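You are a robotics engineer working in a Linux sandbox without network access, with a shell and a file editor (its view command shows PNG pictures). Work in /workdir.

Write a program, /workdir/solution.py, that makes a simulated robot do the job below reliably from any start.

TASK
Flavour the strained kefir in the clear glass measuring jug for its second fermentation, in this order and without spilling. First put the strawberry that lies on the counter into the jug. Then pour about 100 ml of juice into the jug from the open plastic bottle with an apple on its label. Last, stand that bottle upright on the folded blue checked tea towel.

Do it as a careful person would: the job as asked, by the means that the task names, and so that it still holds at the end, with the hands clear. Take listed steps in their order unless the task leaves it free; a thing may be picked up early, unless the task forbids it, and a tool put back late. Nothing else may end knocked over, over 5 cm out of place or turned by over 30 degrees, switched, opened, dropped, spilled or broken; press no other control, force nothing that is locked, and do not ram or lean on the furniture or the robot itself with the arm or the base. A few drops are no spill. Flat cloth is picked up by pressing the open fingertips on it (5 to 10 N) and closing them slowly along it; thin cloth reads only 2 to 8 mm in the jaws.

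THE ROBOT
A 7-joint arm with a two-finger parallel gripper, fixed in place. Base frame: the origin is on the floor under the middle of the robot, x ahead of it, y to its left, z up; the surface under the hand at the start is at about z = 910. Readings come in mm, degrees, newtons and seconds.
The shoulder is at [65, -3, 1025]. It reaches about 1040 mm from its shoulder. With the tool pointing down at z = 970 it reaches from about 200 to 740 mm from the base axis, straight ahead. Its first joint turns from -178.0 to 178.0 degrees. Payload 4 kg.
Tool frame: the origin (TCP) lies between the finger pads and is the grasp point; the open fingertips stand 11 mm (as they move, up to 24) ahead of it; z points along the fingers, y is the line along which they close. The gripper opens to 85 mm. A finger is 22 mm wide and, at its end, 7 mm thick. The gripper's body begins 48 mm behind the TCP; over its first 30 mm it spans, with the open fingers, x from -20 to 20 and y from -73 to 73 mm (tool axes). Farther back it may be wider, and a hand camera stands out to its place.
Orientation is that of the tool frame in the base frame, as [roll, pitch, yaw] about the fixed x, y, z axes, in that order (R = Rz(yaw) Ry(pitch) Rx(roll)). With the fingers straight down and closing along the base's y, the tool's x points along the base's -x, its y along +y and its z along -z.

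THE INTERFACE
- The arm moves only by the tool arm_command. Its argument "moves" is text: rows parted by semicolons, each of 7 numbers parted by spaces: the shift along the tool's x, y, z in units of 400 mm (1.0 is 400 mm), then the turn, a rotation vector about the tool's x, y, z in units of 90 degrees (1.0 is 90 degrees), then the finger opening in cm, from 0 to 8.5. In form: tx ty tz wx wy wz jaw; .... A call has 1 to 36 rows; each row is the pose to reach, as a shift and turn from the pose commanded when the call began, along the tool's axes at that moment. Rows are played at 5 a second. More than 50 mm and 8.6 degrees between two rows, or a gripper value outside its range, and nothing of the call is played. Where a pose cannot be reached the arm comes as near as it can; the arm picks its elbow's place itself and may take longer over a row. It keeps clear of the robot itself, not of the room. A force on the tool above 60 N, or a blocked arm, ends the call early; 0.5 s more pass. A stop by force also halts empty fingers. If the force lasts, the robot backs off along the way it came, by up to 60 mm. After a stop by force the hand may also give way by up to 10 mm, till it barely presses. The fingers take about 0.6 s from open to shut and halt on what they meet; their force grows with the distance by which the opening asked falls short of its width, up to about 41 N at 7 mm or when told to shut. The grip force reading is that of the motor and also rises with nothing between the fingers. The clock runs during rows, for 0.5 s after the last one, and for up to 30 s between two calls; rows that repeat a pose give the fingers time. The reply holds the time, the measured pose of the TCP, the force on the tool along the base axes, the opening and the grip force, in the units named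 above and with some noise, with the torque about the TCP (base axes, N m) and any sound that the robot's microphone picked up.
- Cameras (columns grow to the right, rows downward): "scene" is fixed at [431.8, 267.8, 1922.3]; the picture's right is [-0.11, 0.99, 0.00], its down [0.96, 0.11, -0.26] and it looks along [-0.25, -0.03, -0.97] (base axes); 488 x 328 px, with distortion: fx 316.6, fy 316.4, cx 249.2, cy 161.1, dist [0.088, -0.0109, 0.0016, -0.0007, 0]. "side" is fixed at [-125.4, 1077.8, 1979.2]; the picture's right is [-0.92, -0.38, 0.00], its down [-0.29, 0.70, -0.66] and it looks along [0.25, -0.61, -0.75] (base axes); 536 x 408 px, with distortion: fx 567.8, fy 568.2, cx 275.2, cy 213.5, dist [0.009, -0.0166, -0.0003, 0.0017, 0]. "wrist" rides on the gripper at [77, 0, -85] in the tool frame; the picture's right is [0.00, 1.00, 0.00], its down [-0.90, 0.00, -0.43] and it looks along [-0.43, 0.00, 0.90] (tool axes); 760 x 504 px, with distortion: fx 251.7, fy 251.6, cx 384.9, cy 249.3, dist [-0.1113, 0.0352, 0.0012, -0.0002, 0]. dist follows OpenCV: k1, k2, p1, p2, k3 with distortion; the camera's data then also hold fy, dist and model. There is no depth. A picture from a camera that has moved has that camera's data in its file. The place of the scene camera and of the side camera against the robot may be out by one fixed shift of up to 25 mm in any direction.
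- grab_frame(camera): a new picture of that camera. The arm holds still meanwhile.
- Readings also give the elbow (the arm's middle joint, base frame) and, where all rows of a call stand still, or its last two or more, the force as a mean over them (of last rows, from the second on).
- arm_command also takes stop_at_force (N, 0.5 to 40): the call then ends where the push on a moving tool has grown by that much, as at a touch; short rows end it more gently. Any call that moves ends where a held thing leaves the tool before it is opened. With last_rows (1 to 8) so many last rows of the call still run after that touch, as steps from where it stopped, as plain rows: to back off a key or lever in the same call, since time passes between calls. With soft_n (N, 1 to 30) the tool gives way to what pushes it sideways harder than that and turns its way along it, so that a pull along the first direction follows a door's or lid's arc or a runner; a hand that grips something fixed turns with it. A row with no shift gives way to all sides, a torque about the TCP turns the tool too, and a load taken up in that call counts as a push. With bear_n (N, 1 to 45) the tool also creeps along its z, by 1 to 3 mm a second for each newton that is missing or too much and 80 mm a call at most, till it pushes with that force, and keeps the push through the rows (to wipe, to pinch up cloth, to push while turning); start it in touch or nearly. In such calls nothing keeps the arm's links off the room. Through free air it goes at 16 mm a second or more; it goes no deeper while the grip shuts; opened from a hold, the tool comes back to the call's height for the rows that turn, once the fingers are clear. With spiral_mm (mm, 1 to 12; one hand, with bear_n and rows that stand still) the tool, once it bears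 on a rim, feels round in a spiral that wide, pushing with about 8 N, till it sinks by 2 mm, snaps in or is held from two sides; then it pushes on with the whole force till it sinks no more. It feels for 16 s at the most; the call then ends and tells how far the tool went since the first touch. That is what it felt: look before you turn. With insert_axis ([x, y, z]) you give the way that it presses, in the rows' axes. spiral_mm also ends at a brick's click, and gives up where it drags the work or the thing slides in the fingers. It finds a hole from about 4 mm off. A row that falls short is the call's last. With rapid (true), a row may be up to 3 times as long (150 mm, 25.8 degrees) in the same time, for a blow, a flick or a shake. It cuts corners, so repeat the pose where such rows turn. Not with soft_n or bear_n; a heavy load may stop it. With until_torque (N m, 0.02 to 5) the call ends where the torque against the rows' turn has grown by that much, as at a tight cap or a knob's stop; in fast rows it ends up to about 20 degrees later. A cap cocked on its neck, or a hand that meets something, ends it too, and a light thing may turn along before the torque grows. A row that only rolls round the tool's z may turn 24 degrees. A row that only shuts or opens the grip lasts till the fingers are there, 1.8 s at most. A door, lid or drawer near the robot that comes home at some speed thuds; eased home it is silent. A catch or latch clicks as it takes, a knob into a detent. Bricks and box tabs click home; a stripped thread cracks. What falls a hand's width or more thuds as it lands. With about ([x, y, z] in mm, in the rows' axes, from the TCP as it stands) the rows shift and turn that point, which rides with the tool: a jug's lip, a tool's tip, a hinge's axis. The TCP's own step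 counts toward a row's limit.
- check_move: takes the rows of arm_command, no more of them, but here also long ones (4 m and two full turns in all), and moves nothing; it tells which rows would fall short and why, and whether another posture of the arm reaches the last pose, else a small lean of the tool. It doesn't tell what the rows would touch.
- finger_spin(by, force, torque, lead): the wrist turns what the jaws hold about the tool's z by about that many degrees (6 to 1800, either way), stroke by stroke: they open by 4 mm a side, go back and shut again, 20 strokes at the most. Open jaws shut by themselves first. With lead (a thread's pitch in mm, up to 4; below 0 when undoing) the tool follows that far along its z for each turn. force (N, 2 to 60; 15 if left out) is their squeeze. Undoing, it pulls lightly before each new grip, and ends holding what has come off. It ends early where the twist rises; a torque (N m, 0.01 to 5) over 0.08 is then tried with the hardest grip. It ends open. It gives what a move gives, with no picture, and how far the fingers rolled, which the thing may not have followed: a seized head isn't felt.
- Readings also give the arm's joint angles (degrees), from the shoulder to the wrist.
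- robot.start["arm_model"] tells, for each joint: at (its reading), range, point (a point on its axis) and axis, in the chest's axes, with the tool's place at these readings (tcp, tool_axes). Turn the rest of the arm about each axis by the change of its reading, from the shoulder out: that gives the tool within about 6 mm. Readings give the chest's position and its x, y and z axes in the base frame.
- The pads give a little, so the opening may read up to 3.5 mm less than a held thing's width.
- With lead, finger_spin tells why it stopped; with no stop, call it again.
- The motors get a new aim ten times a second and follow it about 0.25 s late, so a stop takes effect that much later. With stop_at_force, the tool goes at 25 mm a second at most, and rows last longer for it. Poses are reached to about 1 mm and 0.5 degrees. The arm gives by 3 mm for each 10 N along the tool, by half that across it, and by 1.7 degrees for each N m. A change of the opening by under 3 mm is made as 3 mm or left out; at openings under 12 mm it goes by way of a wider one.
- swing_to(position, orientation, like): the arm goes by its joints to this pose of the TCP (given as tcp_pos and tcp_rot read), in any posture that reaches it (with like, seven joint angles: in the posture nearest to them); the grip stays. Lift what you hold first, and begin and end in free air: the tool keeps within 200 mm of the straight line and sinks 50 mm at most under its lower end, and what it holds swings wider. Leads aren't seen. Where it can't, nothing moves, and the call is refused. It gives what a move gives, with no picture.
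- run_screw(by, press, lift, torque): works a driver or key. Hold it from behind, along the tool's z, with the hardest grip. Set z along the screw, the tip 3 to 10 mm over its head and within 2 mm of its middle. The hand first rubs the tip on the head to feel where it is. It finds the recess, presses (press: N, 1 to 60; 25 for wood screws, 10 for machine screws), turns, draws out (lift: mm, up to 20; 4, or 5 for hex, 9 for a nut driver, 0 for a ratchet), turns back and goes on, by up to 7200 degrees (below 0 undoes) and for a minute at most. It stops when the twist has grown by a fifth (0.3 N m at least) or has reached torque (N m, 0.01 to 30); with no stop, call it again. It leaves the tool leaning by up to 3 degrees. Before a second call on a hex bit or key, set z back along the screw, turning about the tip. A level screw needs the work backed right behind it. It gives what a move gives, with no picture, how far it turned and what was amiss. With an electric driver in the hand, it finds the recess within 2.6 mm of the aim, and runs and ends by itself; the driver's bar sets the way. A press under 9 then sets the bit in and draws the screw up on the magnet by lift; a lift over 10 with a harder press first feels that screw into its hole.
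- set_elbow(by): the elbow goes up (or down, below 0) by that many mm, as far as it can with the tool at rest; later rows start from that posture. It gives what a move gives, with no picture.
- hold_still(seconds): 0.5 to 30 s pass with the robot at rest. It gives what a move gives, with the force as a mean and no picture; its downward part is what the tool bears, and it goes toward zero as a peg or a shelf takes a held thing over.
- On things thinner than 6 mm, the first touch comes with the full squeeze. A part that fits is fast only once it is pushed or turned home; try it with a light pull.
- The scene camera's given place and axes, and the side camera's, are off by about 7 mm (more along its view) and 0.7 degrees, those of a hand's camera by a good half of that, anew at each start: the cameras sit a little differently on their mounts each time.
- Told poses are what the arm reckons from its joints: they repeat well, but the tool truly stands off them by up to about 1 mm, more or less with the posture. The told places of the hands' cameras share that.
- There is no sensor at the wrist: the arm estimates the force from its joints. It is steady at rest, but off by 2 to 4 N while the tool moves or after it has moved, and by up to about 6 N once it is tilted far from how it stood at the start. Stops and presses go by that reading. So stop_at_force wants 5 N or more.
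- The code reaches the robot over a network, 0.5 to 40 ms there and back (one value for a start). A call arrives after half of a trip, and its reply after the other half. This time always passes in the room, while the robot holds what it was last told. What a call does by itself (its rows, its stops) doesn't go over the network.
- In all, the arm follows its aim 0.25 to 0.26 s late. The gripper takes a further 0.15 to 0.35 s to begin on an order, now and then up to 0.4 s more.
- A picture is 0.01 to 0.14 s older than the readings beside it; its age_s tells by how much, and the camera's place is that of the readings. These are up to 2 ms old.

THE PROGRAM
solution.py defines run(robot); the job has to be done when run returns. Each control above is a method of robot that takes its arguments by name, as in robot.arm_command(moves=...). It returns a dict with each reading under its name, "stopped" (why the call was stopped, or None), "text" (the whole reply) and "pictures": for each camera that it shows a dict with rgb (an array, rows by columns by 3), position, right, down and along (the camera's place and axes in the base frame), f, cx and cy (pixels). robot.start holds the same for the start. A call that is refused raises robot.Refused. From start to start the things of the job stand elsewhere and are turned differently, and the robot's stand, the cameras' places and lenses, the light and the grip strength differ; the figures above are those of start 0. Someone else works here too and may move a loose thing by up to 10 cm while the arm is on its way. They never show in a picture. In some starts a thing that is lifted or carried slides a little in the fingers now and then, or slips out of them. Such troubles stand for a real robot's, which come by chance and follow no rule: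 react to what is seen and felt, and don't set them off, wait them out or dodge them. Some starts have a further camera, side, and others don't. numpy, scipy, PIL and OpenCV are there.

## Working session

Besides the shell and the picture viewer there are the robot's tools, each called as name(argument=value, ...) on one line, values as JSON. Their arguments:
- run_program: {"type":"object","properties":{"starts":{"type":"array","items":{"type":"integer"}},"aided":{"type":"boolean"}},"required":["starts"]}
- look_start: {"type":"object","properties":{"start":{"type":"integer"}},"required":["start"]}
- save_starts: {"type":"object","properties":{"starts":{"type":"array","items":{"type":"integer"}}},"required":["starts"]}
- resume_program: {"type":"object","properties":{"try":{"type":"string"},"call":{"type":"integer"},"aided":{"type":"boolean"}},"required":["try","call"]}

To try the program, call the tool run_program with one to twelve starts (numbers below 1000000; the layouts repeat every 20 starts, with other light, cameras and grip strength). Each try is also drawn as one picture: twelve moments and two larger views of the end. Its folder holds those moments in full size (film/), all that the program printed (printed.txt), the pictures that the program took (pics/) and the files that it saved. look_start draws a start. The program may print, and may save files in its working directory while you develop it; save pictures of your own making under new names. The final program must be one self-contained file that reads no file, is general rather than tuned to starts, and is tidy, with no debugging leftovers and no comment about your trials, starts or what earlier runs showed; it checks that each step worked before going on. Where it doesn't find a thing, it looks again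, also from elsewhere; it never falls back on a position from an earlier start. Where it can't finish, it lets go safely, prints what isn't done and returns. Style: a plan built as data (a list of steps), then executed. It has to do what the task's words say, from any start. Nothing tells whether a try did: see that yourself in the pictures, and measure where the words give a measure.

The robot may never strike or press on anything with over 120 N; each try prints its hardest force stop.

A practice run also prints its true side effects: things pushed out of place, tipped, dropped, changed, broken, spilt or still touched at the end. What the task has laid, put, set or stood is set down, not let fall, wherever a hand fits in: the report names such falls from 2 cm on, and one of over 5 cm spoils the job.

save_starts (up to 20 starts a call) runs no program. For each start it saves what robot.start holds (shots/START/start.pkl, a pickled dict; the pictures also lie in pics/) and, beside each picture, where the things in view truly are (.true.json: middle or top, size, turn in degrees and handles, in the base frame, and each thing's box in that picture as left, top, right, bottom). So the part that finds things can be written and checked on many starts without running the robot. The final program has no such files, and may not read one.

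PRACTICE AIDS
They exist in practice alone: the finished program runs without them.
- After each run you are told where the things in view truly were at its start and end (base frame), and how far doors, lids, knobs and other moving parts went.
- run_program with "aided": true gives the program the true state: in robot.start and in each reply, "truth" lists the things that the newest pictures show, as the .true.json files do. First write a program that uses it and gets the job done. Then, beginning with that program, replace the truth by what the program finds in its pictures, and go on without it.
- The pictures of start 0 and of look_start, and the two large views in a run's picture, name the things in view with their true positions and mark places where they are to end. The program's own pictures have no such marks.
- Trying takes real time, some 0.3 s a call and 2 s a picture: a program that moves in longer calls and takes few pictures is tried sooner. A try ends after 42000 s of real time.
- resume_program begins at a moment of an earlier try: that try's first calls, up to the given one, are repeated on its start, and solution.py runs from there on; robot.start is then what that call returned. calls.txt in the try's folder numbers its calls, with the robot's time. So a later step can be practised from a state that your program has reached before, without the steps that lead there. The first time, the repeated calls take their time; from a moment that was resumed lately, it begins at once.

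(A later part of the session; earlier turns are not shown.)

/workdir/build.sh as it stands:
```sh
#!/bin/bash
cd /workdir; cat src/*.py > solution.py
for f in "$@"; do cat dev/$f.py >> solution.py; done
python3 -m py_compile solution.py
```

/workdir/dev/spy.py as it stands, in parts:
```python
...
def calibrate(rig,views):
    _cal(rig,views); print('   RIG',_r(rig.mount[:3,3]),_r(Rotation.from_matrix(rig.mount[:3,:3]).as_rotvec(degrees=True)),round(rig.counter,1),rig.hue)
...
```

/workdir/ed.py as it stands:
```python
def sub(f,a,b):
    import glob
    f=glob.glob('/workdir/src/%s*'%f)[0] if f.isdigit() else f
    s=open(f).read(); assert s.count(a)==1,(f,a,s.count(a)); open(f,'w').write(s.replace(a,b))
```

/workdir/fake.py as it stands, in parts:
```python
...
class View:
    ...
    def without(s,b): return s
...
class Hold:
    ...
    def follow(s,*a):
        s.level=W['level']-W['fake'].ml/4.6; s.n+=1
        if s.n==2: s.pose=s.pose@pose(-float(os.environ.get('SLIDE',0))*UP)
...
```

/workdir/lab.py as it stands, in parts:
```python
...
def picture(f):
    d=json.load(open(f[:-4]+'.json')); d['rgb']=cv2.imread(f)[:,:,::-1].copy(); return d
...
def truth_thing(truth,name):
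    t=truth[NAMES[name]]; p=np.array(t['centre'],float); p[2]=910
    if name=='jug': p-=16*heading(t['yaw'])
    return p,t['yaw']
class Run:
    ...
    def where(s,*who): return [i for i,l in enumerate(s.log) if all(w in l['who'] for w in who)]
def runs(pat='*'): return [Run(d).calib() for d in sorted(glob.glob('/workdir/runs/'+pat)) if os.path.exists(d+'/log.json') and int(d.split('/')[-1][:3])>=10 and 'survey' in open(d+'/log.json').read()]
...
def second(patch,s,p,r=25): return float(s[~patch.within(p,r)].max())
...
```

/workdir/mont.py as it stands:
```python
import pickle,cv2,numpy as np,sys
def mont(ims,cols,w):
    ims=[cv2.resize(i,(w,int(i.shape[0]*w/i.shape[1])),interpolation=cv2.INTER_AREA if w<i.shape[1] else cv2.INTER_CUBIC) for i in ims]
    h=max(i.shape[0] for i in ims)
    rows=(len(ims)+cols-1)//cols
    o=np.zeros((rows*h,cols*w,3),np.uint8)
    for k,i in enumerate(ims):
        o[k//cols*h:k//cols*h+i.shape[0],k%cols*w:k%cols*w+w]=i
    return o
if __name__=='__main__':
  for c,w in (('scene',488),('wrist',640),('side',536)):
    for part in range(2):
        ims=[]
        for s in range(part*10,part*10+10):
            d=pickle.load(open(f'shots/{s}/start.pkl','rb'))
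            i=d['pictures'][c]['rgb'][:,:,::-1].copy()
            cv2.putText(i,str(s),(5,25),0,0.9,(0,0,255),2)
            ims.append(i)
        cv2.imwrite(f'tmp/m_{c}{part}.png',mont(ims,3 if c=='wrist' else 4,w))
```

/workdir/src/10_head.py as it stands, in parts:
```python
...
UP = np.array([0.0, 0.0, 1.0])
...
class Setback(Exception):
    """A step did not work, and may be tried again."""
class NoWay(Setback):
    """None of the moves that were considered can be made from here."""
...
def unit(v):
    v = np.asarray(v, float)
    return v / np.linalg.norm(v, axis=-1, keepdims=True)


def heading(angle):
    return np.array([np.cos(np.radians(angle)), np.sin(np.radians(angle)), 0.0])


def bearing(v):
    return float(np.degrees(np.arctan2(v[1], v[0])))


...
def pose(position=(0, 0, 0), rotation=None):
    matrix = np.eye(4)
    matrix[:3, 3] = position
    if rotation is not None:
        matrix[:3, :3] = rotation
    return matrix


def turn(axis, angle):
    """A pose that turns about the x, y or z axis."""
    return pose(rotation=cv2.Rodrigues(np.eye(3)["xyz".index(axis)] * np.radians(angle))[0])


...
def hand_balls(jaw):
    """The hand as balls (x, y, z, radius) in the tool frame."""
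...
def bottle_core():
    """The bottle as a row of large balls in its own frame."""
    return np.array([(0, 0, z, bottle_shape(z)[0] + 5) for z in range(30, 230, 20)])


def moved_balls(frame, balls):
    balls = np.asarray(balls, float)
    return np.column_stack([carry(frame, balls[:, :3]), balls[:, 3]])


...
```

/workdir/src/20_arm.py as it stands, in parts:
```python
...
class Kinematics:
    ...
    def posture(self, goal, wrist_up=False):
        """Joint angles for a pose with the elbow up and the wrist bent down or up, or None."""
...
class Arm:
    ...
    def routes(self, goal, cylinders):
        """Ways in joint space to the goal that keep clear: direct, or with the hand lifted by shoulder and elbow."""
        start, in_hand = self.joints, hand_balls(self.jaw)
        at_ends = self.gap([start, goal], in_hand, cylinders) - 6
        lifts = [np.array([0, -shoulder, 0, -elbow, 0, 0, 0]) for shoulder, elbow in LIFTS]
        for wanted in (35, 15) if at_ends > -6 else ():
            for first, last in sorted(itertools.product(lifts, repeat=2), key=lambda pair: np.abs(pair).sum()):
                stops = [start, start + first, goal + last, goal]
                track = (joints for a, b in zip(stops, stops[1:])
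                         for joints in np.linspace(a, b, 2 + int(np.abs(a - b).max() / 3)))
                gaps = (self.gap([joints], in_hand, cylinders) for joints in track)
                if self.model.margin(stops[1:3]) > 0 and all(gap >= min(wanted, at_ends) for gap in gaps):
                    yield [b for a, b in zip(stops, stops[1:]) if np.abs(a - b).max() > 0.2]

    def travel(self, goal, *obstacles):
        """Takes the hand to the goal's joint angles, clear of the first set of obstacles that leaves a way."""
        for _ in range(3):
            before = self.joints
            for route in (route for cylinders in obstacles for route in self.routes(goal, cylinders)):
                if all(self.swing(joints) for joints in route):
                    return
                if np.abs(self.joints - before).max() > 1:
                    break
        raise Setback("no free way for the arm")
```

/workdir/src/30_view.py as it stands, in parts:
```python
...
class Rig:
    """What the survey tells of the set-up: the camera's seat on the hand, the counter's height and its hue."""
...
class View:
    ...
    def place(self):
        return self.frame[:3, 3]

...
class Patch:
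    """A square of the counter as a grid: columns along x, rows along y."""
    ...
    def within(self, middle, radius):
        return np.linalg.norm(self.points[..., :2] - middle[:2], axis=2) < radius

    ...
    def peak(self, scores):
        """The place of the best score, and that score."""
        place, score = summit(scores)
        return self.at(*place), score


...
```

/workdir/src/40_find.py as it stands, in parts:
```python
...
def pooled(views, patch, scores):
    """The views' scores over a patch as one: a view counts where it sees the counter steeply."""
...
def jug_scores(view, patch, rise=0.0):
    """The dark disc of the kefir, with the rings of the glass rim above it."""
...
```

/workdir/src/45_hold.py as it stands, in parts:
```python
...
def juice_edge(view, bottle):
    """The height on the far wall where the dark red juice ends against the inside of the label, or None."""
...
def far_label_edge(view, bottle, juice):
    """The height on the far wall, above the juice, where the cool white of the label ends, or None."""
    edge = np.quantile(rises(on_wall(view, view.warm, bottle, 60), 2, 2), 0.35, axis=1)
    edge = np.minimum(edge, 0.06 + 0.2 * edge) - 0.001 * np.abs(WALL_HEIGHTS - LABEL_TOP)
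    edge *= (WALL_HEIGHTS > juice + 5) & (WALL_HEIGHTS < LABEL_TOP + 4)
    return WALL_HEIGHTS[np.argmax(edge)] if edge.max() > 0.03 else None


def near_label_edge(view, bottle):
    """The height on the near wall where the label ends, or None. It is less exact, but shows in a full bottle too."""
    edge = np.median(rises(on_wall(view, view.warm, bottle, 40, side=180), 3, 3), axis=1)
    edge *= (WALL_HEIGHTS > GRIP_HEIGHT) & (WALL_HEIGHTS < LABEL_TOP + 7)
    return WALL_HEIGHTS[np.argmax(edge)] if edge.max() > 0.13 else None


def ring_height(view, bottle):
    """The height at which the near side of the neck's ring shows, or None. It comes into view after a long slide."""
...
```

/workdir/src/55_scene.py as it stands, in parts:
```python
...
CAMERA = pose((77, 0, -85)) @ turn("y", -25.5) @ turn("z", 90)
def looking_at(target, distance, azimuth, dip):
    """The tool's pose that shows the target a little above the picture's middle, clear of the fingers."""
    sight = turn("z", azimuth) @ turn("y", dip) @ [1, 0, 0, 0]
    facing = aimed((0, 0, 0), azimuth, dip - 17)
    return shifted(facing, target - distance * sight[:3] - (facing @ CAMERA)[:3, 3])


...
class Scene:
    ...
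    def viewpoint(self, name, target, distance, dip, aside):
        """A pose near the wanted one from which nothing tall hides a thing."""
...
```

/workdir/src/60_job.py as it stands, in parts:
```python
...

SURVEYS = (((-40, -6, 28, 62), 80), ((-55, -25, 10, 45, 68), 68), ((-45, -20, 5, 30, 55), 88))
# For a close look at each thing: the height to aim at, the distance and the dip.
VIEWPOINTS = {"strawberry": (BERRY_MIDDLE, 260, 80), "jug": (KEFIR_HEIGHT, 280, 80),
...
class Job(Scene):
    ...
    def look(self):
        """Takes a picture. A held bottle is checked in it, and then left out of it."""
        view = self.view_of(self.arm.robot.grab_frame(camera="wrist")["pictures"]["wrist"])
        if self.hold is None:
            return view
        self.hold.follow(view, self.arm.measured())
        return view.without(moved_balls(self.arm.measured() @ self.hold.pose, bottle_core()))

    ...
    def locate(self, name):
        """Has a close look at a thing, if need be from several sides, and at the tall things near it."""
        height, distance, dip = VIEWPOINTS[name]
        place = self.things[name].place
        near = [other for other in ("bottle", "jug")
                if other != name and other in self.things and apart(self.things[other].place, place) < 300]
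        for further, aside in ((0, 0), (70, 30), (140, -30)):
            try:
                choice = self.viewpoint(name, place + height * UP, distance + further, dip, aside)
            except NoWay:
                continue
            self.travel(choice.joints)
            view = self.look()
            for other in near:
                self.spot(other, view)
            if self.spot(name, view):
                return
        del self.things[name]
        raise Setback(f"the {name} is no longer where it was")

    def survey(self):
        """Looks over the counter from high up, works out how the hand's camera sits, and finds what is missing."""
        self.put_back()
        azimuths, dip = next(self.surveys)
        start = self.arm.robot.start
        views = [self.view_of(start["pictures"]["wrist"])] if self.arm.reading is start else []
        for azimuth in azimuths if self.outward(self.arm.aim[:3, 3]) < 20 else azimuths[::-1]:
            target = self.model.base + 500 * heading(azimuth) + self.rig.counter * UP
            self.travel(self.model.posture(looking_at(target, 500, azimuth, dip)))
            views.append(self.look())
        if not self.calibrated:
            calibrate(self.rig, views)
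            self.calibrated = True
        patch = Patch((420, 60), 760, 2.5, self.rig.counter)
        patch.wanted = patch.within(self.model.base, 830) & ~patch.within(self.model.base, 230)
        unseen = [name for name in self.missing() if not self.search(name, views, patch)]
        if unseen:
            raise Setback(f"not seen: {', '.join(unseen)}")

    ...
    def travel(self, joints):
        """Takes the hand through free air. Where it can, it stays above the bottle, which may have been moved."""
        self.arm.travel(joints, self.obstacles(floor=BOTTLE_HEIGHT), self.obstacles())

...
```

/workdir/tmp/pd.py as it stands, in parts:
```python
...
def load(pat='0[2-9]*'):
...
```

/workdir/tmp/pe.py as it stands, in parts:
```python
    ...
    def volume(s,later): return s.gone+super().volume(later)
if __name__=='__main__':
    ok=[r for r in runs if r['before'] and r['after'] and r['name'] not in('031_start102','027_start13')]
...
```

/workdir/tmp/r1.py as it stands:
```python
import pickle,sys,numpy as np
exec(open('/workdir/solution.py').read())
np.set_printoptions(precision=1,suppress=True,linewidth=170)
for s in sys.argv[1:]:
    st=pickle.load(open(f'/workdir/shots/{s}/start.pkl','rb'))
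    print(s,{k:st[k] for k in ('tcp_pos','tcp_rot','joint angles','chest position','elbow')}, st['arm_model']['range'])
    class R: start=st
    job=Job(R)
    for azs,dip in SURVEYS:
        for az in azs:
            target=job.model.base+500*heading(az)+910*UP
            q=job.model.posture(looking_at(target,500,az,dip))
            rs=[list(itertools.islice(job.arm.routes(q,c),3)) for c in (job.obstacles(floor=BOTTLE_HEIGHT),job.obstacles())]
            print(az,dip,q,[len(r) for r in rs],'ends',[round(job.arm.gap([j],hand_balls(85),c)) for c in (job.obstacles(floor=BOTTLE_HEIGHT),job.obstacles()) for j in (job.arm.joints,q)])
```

```bash
cd /workdir && cat lab.py | head -80; python3 - <<'EOF'
import cv2,numpy as np
ims=[cv2.imread(f'/workdir/runs/035_start216/pics/{n:03d}_wrist.png') for n in (71,74,77,139)]
cv2.imwrite('/workdir/tmp/a.png',np.vstack([np.hstack(ims[:2]),np.hstack(ims[2:])]))
EOF
```

```text
"""offline helpers on the real sources"""
import json,glob,pickle,os,sys,time
for _f in sorted(glob.glob('/workdir/src/*.py')): exec(compile(open(_f).read(),_f,'exec'))
np.set_printoptions(precision=1,suppress=True,linewidth=200)
from mont import mont
NAMES={'strawberry':'strawberry','jug':'glass measuring jug','bottle':'apple juice bottle','towel':'folded tea towel'}
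def picture(f):
    d=json.load(open(f[:-4]+'.json')); d['rgb']=cv2.imread(f)[:,:,::-1].copy(); return d
def tool_of(p,r): return pose(p,Rotation.from_euler('xyz',r,degrees=True).as_matrix())
def truth_thing(truth,name):
    t=truth[NAMES[name]]; p=np.array(t['centre'],float); p[2]=910
    if name=='jug': p-=16*heading(t['yaw'])
    return p,t['yaw']
class Run:
    def __init__(s,d):
        s.d=d; s.k=int(d.split('start')[-1]); s.log=json.load(open(d+'/log.json'))
        s.files=sorted(glob.glob(d+'/pics/*wrist.png'))
        s.first=s.files.pop(0); s.log=[l for l in s.log if l['cam']=='wrist']; s.rig=Rig(); s.cache={}
    def start_view(s):
        st=pickle.load(open(f'/workdir/shots/{s.k%20}/start.pkl','rb')); p=picture(s.first)
        return s.make(p,tool_of(st['tcp_pos'],st['tcp_rot']),85)
    def survey(s): return [s.start_view()]+[s.view(i) for i in s.where('survey')]
    def calib(s):
        f=s.d+'/rig.pkl'
        if os.path.exists(f): s.rig.__dict__.update(pickle.load(open(f,'rb')))
        else: calibrate(s.rig,s.survey()); pickle.dump(s.rig.__dict__,open(f,'wb'))
        return s
    def make(s,p,tool,jaw,extra=None):
        balls=hand_balls(jaw)
        if extra is not None: balls=np.vstack([balls,extra])
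        v=View(p,s.rig,moved_balls(tool,balls)); v.tool=tool; v.rgb=p['rgb']; return v
    def view(s,i,extra=None):
        l=s.log[i]
        v=s.make(picture(s.files[i]),tool_of(l['tcp'],l['rot']),l['jaw'],extra)
        v.log=l; v.name=s.d.split('/')[-1].replace('_start','s')+':%d'%i; return v
    def where(s,*who): return [i for i,l in enumerate(s.log) if all(w in l['who'] for w in who)]
def runs(pat='*'): return [Run(d).calib() for d in sorted(glob.glob('/workdir/runs/'+pat)) if os.path.exists(d+'/log.json') and int(d.split('/')[-1][:3])>=10 and 'survey' in open(d+'/log.json').read()]
def heat(s,lo,hi): return cv2.applyColorMap((ramp(s,lo,hi)*255).astype(np.uint8),cv2.COLORMAP_JET)[::-1]
def second(patch,s,p,r=25): return float(s[~patch.within(p,r)].max())
def plot(curves,xr,yr,w=600,h=400):
    im=np.full((h,w,3),255,np.uint8); cols=[(255,0,0),(0,160,0),(0,0,255),(0,160,200),(200,0,200),(0,0,0),(200,160,0),(120,120,120)]
    for x in np.linspace(*xr,11): u=int((x-xr[0])/(xr[1]-xr[0])*w); cv2.line(im,(u,0),(u,h),(220,)*3); cv2.putText(im,'%g'%round(x,2),(u,h-4),0,.4,(0,0,0))
    for y in np.linspace(*yr,6): v=int(h-(y-yr[0])/(yr[1]-yr[0])*h); cv2.line(im,(0,v),(w,v),(220,)*3); cv2.putText(im,'%g'%round(y,2),(0,v+12),0,.4,(0,0,0))
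    for k,(x,y,*n) in enumerate(curves):
        P=np.c_[(np.array(x)-xr[0])/(xr[1]-xr[0])*w,h-(np.array(y)-yr[0])/(yr[1]-yr[0])*h]
        cv2.polylines(im,[np.round(P).astype(np.int32)],False,cols[k%8],1,cv2.LINE_AA)
        if n: cv2.putText(im,str(n[0]),(w-90,15+14*k),0,.45,cols[k%8])
    return im
```

View /workdir/tmp/a.png

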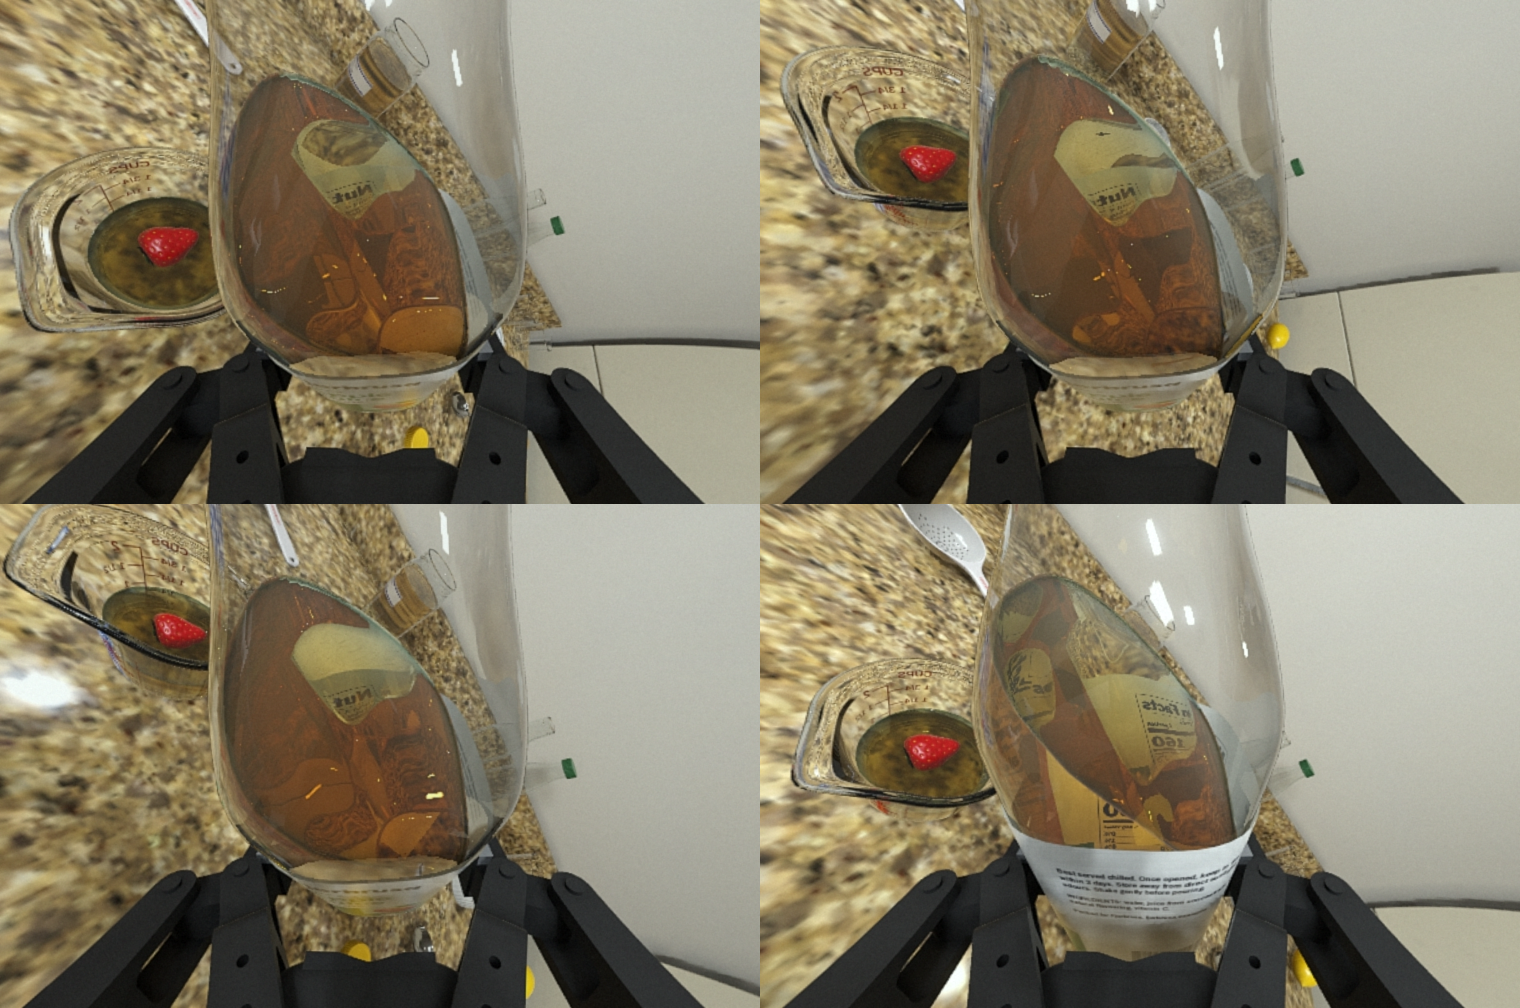

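```bash
cd /workdir && cat > tmp/rp.py <<'EOF'
"""replay of a plain run's pictures: tool pose from the camera's data"""
from lab import *
class Plain:
    def __init__(s,d):
        s.d='/workdir/runs/'+d; s.files=sorted(glob.glob(s.d+'/pics/*wrist.png')); s.rig=Rig()
        s.no=[int(os.path.basename(f)[:3]) for f in s.files]
        p=picture(s.files[0]); s.cam=None
        f=s.d+'/rig.pkl'
        s.cam=CAMERA
        if os.path.exists(f): s.rig.__dict__.update(pickle.load(open(f,'rb')))
        else: calibrate(s.rig,[s.view(n,85) for n in s.no[:5]]); pickle.dump(s.rig.__dict__,open(f,'wb'))
    def view(s,n,jaw=60):
        p=picture(s.files[s.no.index(n)])
        told=pose(p['position'],Rotation.from_matrix(np.transpose([p['right'],p['down'],p['along']])).as_matrix())
        tool=told@np.linalg.inv(s.cam); v=View(p,s.rig,moved_balls(tool,hand_balls(jaw))); v.tool=tool; v.rgb=p['rgb']; return v
def hold_at(v,place):
    tool=v.tool; az=bearing(tool[:3,2]); across=heading(az+90); place=np.array([*place,910.])
    return Hold(tool,pose(place-across*(across@(place-tool[:3,3])))@turn('z',az))
def tell(h,v,n):
    b=v.tool@h.pose; j=juice_edge(v,b)
    s=(n,'tcp',v.tool[:3,3],'ring',ring_height(v,b),'near',near_label_edge(v,b),'juice',j,'far',j and far_label_edge(v,b,j))
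    h.follow(v,v.tool); print(*s,'-> grip at %.0f'%np.linalg.inv(h.pose)[2,3],'level',h.level,h.content)
if __name__=='__main__':
    r=Plain('035_start216'); h=hold_at(r.view(64),(561,125))
    for n in (64,68,71,74,77,81,83): tell(h,r.view(n),n)
    ims=[r.view(n).rgb[:,130:630,::-1] for n in (64,68,71,81,83,133)]
    cv2.imwrite('/workdir/tmp/a.png',np.vstack([np.hstack(ims[:3]),np.hstack(ims[3:])]))
EOF
PYTHONPATH=. python3 tmp/rp.py
```

```text
Traceback (most recent call last):
  File "/workdir/tmp/rp.py", line 2, in <module>
    from lab import *
  File "/workdir/lab.py", line 3, in <module>
    for _f in sorted(glob.glob('/workdir/src/*.py')): exec(compile(open(_f).read(),_f,'exec'))
                                                      ~~~~^^^^^^^^^^^^^^^^^^^^^^^^^^^^^^^^^^^^
  File "/workdir/src/10_head.py", line 10, in <module>
    import cv2
ModuleNotFoundError: No module named 'cv2'
```

View /workdir/tmp/a.png

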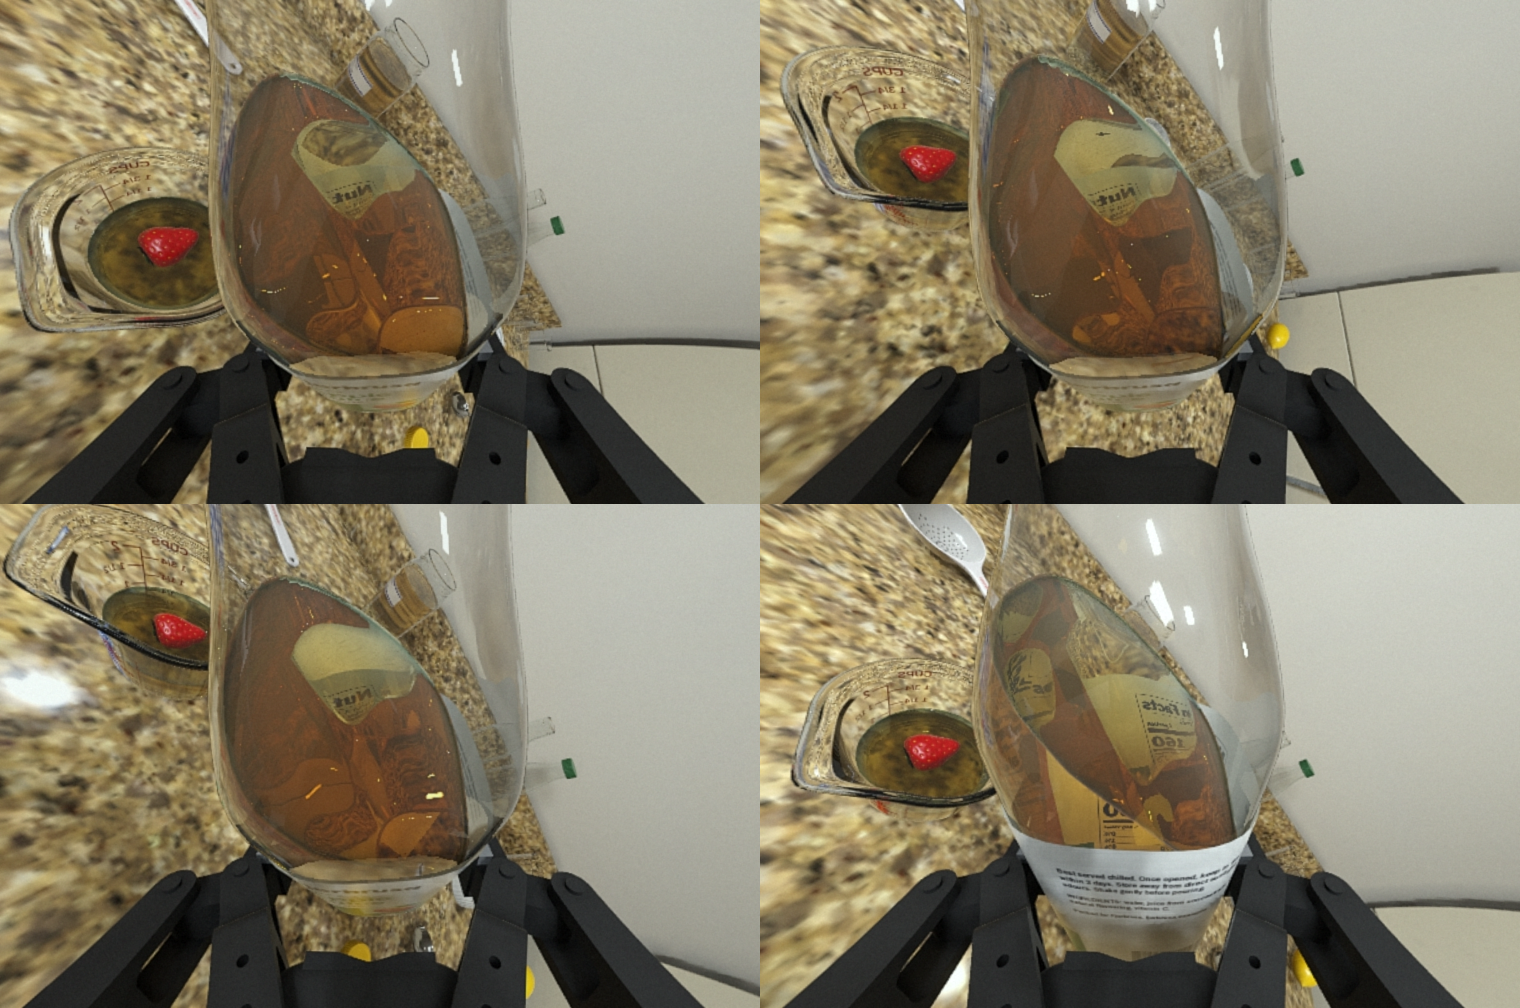

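```bash
cd /workdir && sed -i 's/^from lab import \*/import sys; sys.path.insert(0,"\/workdir")\nfrom lab import */' tmp/rp.py && python3 tmp/rp.py
```

```text
64 tcp [549.2 119.9 998.9] ring None near 134.25 juice 147.25 far None -> grip at 88 level None None
68 tcp [ 549.8  119.3 1127.7] ring None near None juice 139.5 far None -> grip at 88 level None None
71 tcp [ 560.2  205.9 1118.1] ring None near None juice None far None -> grip at 88 level None None
74 tcp [ 544.5  125.8 1118.2] ring None near None juice None far None -> grip at 88 level None None
77 tcp [ 620.3  122.3 1118.3] ring None near None juice None far None -> grip at 88 level None None
81 tcp [ 548.9  129.4 1127.3] ring None near None juice 133.0 far None -> grip at 88 level None None
83 tcp [ 549.3  129.3 1022.4] ring None near None juice 134.0 far None -> grip at 88 level None None
```

View /workdir/tmp/a.png

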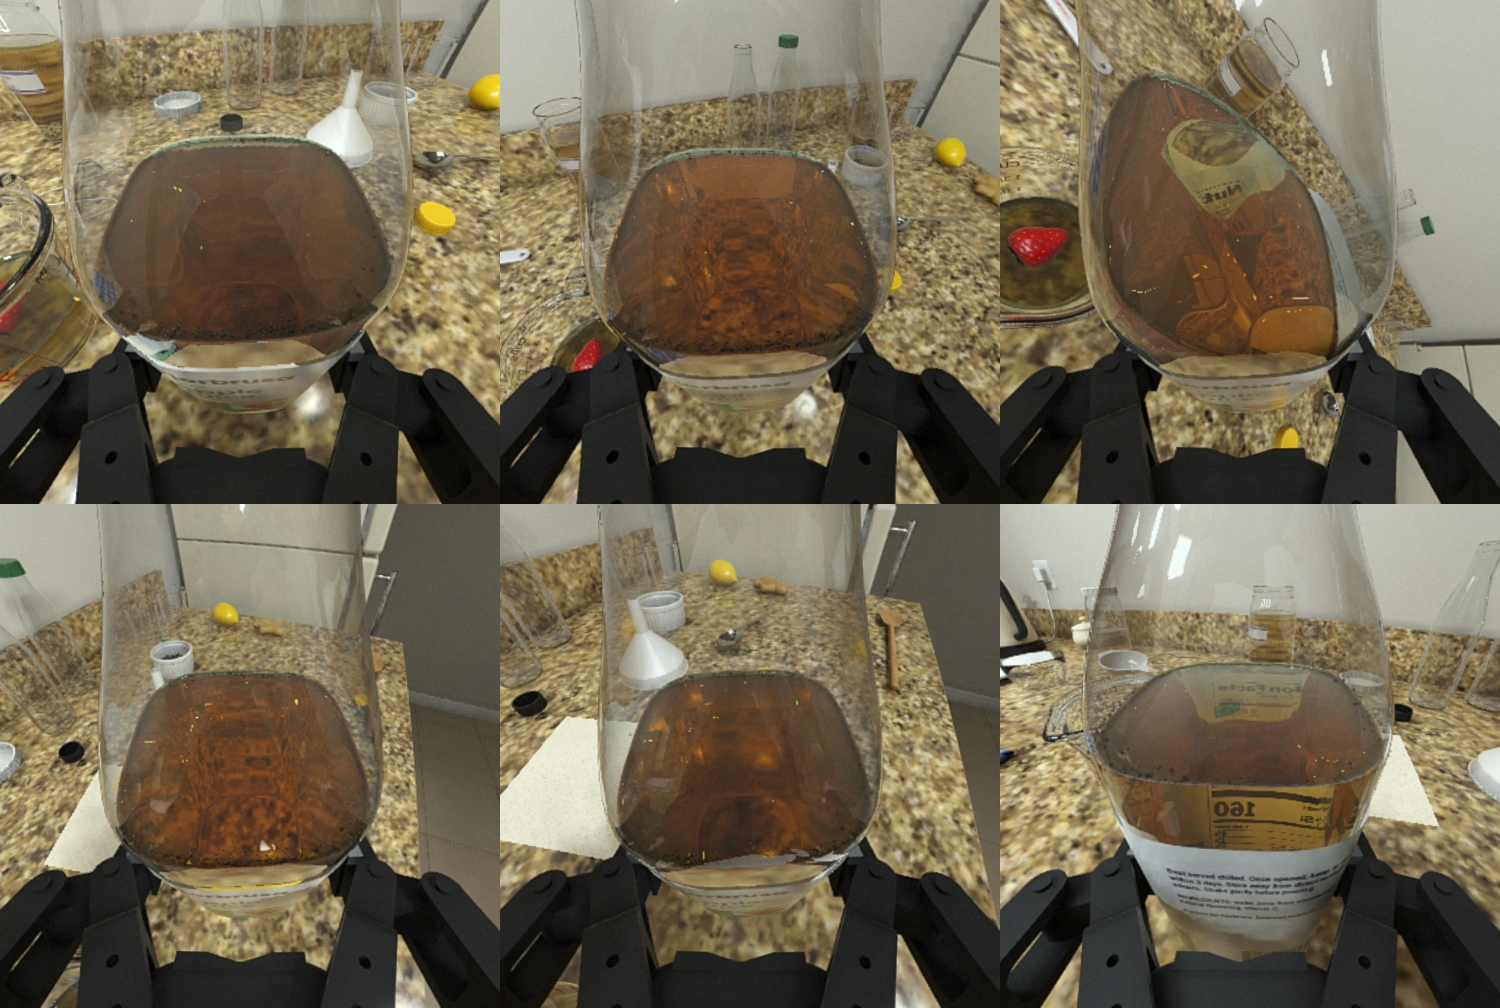

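```bash
cd /workdir && cat > tmp/rq.py <<'EOF'
import sys; sys.path.insert(0,'/workdir/tmp')
from rp import *
r=Plain('035_start216'); h=hold_at(r.view(64),(561,125)); h2=hold_at(r.view(133),(561,133))
jug=np.array([507.,287,910]); ims=[]
for n,hh in ((71,h),(74,h),(77,h),(139,h2)):
    v=r.view(n); w=v.without(moved_balls(v.tool@hh.pose,bottle_core()))
    patch=Patch(jug,200,1.5,910); patch.wanted=patch.within(jug,130)
    s=pooled([w],patch,lambda a,b: jug_scores(a,b,15/6.9)); raw=jug_scores(w,patch,15/6.9)
    print(n,'cam',v.place,'pooled',patch.peak(s),'raw',patch.peak(raw*patch.wanted), 'dip',np.degrees(np.arcsin(unit(v.place-jug)[2])))
    im=v.rgb[:,:,::-1].copy(); im[w.free==0]//=2; ims.append(im)
cv2.imwrite('/workdir/tmp/a.png',np.vstack([np.hstack(ims[:2]),np.hstack(ims[2:])]))
# all peeks at the jug in logged runs
for R in runs('03*')+runs('02[6-9]*'):
    for i in R.where('peek','pour')[:3]:
        v=R.view(i); H=np.array(v.log['held']); 
        if not v.log['truth']: continue
        jug=truth_thing(v.log['truth'],'jug')[0]
        w=v.without(moved_balls(v.tool@H,bottle_core())); patch=Patch(jug,200,1.5,910); patch.wanted=patch.within(jug,130)
        s=pooled([w],patch,lambda a,b: jug_scores(a,b,15/6.9)); p,sc=patch.peak(s)
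        print(v.name,'pitch %.0f'%np.degrees(np.arcsin(abs(H[2,2]))),'height %.0f'%(v.place[2]-910),'score %.2f'%sc,'err',(p-jug)[:2],'second %.2f'%second(patch,s,p))
EOF
python3 tmp/rq.py
```

```text
71 cam [ 489.1  219.2 1199.6] pooled (array([507.7, 287.1, 910. ]), 1.110901965611589) raw (array([507.9, 287.6, 910. ]), 1.1492207050323486) dip 76.3882989380412
74 cam [ 474.9  146.1 1199.6] pooled (array([476.2, 289.3, 910. ]), 0.21512150764465332) raw (array([501.7, 280.4, 910. ]), 0.3401995003223419) dip 63.4852339896388
77 cam [ 549.   111.5 1200. ] pooled (array([460.8, 219.6, 910. ]), 0.1501373052597046) raw (array([460.8, 219.6, 910. ]), 0.1501373052597046) dip 58.10223204896276
139 cam [ 492.1  164.  1197.5] pooled (array([508.2, 284.6, 910. ]), 1.078059434890747) raw (array([508.2, 284.6, 910. ]), 1.078059434890747) dip 66.67733180218355
030s22:25 pitch 10 height 284 score 0.86 err [0.3 0.9] second 0.45
030s22:26 pitch 10 height 285 score 0.95 err [-2.7  0.3] second 0.45
030s35:27 pitch 18 height 289 score 0.33 err [-37.6   8.4] second 0.32
030s35:28 pitch 18 height 289 score 0.31 err [-77.   15.5] second 0.30
030s35:29 pitch 18 height 289 score 0.22 err [-67.1 -93.8] second 0.22
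030s41:29 pitch 18 height 288 score 1.03 err [1.3 2. ] second 0.57
030s41:30 pitch 18 height 288 score 1.04 err [1.2 0.1] second 0.47
030s76:27 pitch 26 height 294 score 1.24 err [-0.5 -0.7] second 0.54
030s76:28 pitch 26 height 293 score 1.36 err [-0.4 -0.5] second 0.52
032s102:23 pitch 10 height 285 score 1.22 err [-2.4  2.2] second 0.47
032s109:17 pitch 18 height 291 score 1.14 err [-1.7 -0.7] second 0.61
032s21:17 pitch 18 height 288 score 1.14 err [-2.   1.2] second 0.49
033s102:25 pitch 10 height 285 score 1.21 err [-2.3  2. ] second 0.46
033s104:25 pitch 26 height 295 score 1.39 err [-1.8 -0.8] second 0.56
033s109:25 pitch 18 height 289 score 1.11 err [-1.5  0.6] second 0.63
034s104:17 pitch 26 height 295 score 1.36 err [ 0.3 -0.8] second 0.49
034s108:17 pitch 10 height 287 score 1.22 err [0.3 0.7] second 0.38
034s11:17 pitch 26 height 296 score 1.36 err [-0.2 -2.1] second 0.47
034s28:17 pitch 10 height 282 score 1.07 err [-3.5 -2.3] second 0.50
026s10:16 pitch 10 height 285 score 1.24 err [-1.7  0.1] second 0.56
026s12:16 pitch 10 height 284 score 1.22 err [-3.8 -3.2] second 0.44
026s14:16 pitch 10 height 282 score 1.31 err [-2.5  1.2] second 0.37
026s15:16 pitch 26 height 295 score 1.31 err [ 0.3 -1.6] second 0.50
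026s17:16 pitch 10 height 291 score 1.08 err [-2.  -2.6] second 0.50
026s18:16 pitch 10 height 292 score 0.99 err [ 0.6 -1.9] second 0.55
026s19:16 pitch 10 height 285 score 1.02 err [-1.4 -1.8] second 0.43
026s29:16 pitch 26 height 294 score 1.31 err [-1.   0.6] second 0.49
027s13:16 pitch 10 height 288 score 1.08 err [ 0.5 -2.3] second 0.52
027s13:18 pitch 10 height 294 score 0.88 err [-4.9 -3.4] second 0.56
027s20:16 pitch 10 height 292 score 1.00 err [ 0.8 -2.6] second 0.45
027s21:24 pitch 10 height 284 score 0.89 err [-0.8 -3.3] second 0.62
027s28:16 pitch 10 height 282 score 1.07 err [-3.4 -1.7] second 0.55
027s47:16 pitch 18 height 304 score 1.25 err [ 0.9 -1.3] second 0.54
027s58:16 pitch 10 height 286 score 1.31 err [-2.9 -0.8] second 0.60
027s65:16 pitch 18 height 289 score 1.23 err [-3.2  0.5] second 0.51
028s13:16 pitch 10 height 286 score 1.10 err [-0.1 -2.1] second 0.47
028s31:16 pitch 26 height 297 score 1.47 err [-1.5 -4. ] second 0.53
028s33:16 pitch 10 height 290 score 1.03 err [  5.5 -11.5] second 0.58
028s36:16 pitch 26 height 295 score 1.00 err [-0.3 -1.5] second 0.43
028s37:16 pitch 10 height 288 score 1.06 err [-1.9 -2.9] second 0.50
028s56:16 pitch 26 height 295 score 1.36 err [-1.3  0.7] second 0.51
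029s26:25 pitch 10 height 288 score 1.08 err [ 0.6 -3. ] second 0.44
029s27:27 pitch 18 height 291 score 0.88 err [2.1 1.9] second 0.54
```

View /workdir/tmp/a.png

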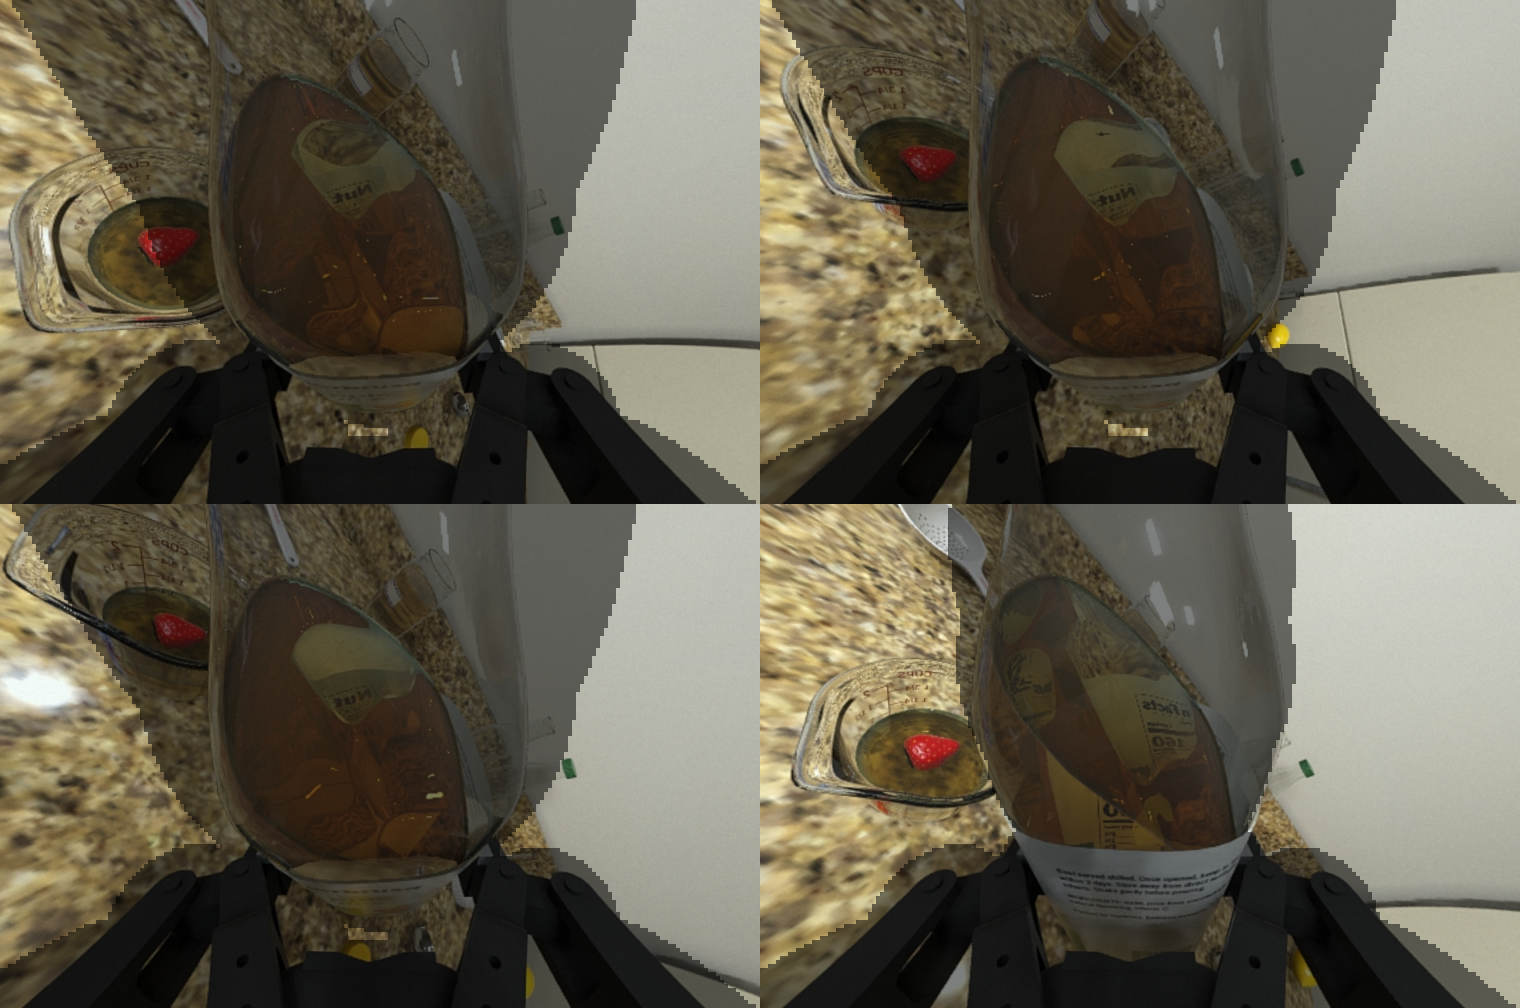

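```bash
cd /workdir && python3 - <<'EOF'
from ed import sub
sub('20','''        start, in_hand = self.joints, hand_balls(self.jaw)
        at_ends''','''        start, in_hand = np.clip(self.joints, self.model.low + 1, self.model.high - 1), hand_balls(self.jaw)
        at_ends''')
sub('20','''        raise Setback("no free way for the arm")''','''        raise NoWay("no free way for the arm")''')
sub('60','''SURVEYS = (((-40, -6, 28, 62), 80), ((-55, -25, 10, 45, 68), 68), ((-45, -20, 5, 30, 55), 88))
''','''# For each look over the whole counter: the azimuths, how far out to aim, and the dip.
SURVEYS = (((-40, -6, 28, 62), 500, 80), ((-52, -23, 10, 45, 68), 630, 68), ((-45, -20, 5, 30, 55), 500, 88))
''')
sub('60','''        azimuths, dip = next(self.surveys)''','''        azimuths, radius, dip = next(self.surveys)''')
sub('60','''            target = self.model.base + 500 * heading(azimuth) + self.rig.counter * UP
            self.travel(self.model.posture(looking_at(target, 500, azimuth, dip)))
            views.append(self.look())
''','''            target = self.model.base + radius * heading(azimuth) + self.rig.counter * UP
            with contextlib.suppress(NoWay):
                self.travel(self.model.posture(looking_at(target, 500, azimuth, dip)))
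                views.append(self.look())
''')
sub('60','''                choice = self.viewpoint(name, place + height * UP, distance + further, dip, aside)
            except NoWay:
                continue
            self.travel(choice.joints)
''','''                self.travel(self.viewpoint(name, place + height * UP, distance + further, dip, aside).joints)
            except NoWay:
                continue
''')
sub('tmp/r1.py','for azs,dip in','for azs,rad,dip in'); sub('tmp/r1.py','base+500*','base+rad*')
EOF
./build.sh && python3 tmp/r1.py 211 | cut -c1-150; ./build.sh spy
```

```text
211 {'tcp_pos': [322.6, 192.9, 1277.3], 'tcp_rot': [-179.9, 0.0, 180.0], 'joint angles': [35.9, 6.4, -0.3, 56.4, 0.1, 117.3, 143.9], 'chest position':
-40 80 [-40.4  -6.3  -0.1  73.   -0.1  86.3   0.3] [3, 3] ends [104, 53, 104, 53]
-6 80 [-6.4 -6.3 -0.1 73.  -0.1 86.3  0.3] [3, 3] ends [104, 73, 104, 73]
28 80 [27.6 -6.3 -0.1 73.  -0.1 86.3  0.3] [3, 3] ends [104, 99, 104, 99]
62 80 [61.6 -6.3 -0.1 73.  -0.1 86.3  0.3] [3, 3] ends [104, 73, 104, 73]
-52 68 [-52.4  -9.2  -0.1  88.3  -0.3  61.9   0.4] [3, 3] ends [104, 28, 104, 28]
-23 68 [-23.4  -9.2  -0.1  88.3  -0.3  61.9   0.4] [3, 3] ends [104, 46, 104, 46]
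10 68 [ 9.6 -9.2 -0.1 88.3 -0.3 61.9  0.4] [3, 3] ends [104, 82, 104, 82]
45 68 [44.6 -9.2 -0.1 88.3 -0.3 61.9  0.4] [3, 3] ends [104, 94, 104, 94]
68 68 [67.6 -9.2 -0.1 88.3 -0.3 61.9  0.4] [3, 3] ends [104, 62, 104, 62]
-45 88 [-45.2   8.7   0.   51.5  -0.1 100.8   0.2] [3, 3] ends [104, 149, 104, 159]
-20 88 [-20.2   8.7   0.   51.5  -0.1 100.8   0.2] [3, 3] ends [104, 149, 104, 152]
5 88 [  4.8   8.7   0.   51.5  -0.1 100.8   0.2] [3, 3] ends [104, 136, 104, 136]
30 88 [ 29.8   8.7   0.   51.5  -0.1 100.8   0.2] [3, 3] ends [104, 114, 104, 114]
55 88 [ 54.8   8.7   0.   51.5  -0.1 100.8   0.2] [3, 3] ends [104, 87, 104, 87]
```

run_program(starts=[216,211], aided=true)

```text
start 216: the program ran to its end; ended at 281 s after 173 calls; force stops 0; side effects: none; picture: runs/037_start216/film.png
truly, at the start (base frame, mm): strawberry middle [316.0, 248.0, 925.0], turned -147.0 degrees; glass measuring jug middle [519.0, 298.0, 958.0], turned 44.0 degrees; apple juice bottle middle [561.0, 125.0, 1026.0], turned -61.0 degrees; folded tea towel middle [232.0, 359.0, 918.0], turned -32.0 degrees
truly, at the end (base frame, mm): strawberry middle [523.0, 313.0, 961.0], turned -168.0 degrees; glass measuring jug middle [519.0, 298.0, 958.0], turned 44.0 degrees; apple juice bottle middle [232.0, 360.0, 1043.0], turned -59.0 degrees; folded tea towel middle [232.0, 359.0, 918.0], turned -32.0 degrees
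truly, parts that move: left middle cupboard door turns from 0 (shut) to 108 (open) degrees: 0 at the start, 0 to 0 on the way, 0 at the end; kitchen scale tare button slides from 0 (shut) to 2 (open) mm: -0 at the start, -0 to -0 on the way, -0 at the end

start 211: the program ran to its end; ended at 249 s after 149 calls; force stops 0; side effects: none; picture: runs/037_start211/film.png
truly, at the start (base frame, mm): strawberry middle [599.0, -288.0, 925.0], turned -27.0 degrees; glass measuring jug middle [574.0, -76.0, 958.0], turned -83.0 degrees; apple juice bottle middle [506.0, -325.0, 1026.0], turned 169.0 degrees; folded tea towel middle [454.0, 331.0, 918.0], turned -89.0 degrees
truly, at the end (base frame, mm): strawberry middle [547.0, -58.0, 959.0], turned 32.0 degrees; glass measuring jug middle [574.0, -76.0, 958.0], turned -83.0 degrees; apple juice bottle middle [451.0, 332.0, 1043.0], turned 167.0 degrees; folded tea towel middle [454.0, 331.0, 918.0], turned -89.0 degrees; small glass bowl middle [730.0, 320.0, 939.0], turned -90.0 degrees; kitchen scale tare button middle [647.0, 450.0, 929.0], slid to -0.0 (shut 0.0, open 2.0)
truly, parts that move: kitchen scale tare button slides from 0 (shut) to 2 (open) mm: -0 at the start, -0 to -0 on the way, -0 at the end; dial turns from 0 (shut) to 355 (open) degrees: 0 at the start, 0 to 0 on the way, 0 at the end
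```

save_starts(starts=[300,301,302,303,304,305,306,307,308,309,310,311,312,313,314,315,316,317,318,319])

```text
shots/300: start.pkl, pics/000_scene.true.json, pics/000_wrist.true.json, pics/000_side.true.json
shots/301: start.pkl, pics/000_scene.true.json, pics/000_wrist.true.json, pics/000_side.true.json
shots/302: start.pkl, pics/000_scene.true.json, pics/000_wrist.true.json, pics/000_side.true.json
shots/303: start.pkl, pics/000_scene.true.json, pics/000_wrist.true.json, pics/000_side.true.json
shots/304: start.pkl, pics/000_scene.true.json, pics/000_wrist.true.json, pics/000_side.true.json
shots/305: start.pkl, pics/000_scene.true.json, pics/000_wrist.true.json, pics/000_side.true.json
shots/306: start.pkl, pics/000_scene.true.json, pics/000_wrist.true.json, pics/000_side.true.json
shots/307: start.pkl, pics/000_scene.true.json, pics/000_wrist.true.json, pics/000_side.true.json
shots/308: start.pkl, pics/000_scene.true.json, pics/000_wrist.true.json, pics/000_side.true.json
shots/309: start.pkl, pics/000_scene.true.json, pics/000_wrist.true.json, pics/000_side.true.json
shots/310: start.pkl, pics/000_scene.true.json, pics/000_wrist.true.json, pics/000_side.true.json
shots/311: start.pkl, pics/000_scene.true.json, pics/000_wrist.true.json, pics/000_side.true.json
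shots/312: start.pkl, pics/000_scene.true.json, pics/000_wrist.true.json, pics/000_side.true.json
shots/313: start.pkl, pics/000_scene.true.json, pics/000_wrist.true.json, pics/000_side.true.json
shots/314: start.pkl, pics/000_scene.true.json, pics/000_wrist.true.json, pics/000_side.true.json
shots/315: start.pkl, pics/000_scene.true.json, pics/000_wrist.true.json, pics/000_side.true.json
shots/316: start.pkl, pics/000_scene.true.json, pics/000_wrist.true.json, pics/000_side.true.json
shots/317: start.pkl, pics/000_scene.true.json, pics/000_wrist.true.json, pics/000_side.true.json
shots/318: start.pkl, pics/000_scene.true.json, pics/000_wrist.true.json, pics/000_side.true.json
shots/319: start.pkl, pics/000_scene.true.json, pics/000_wrist.true.json, pics/000_side.true.json
```

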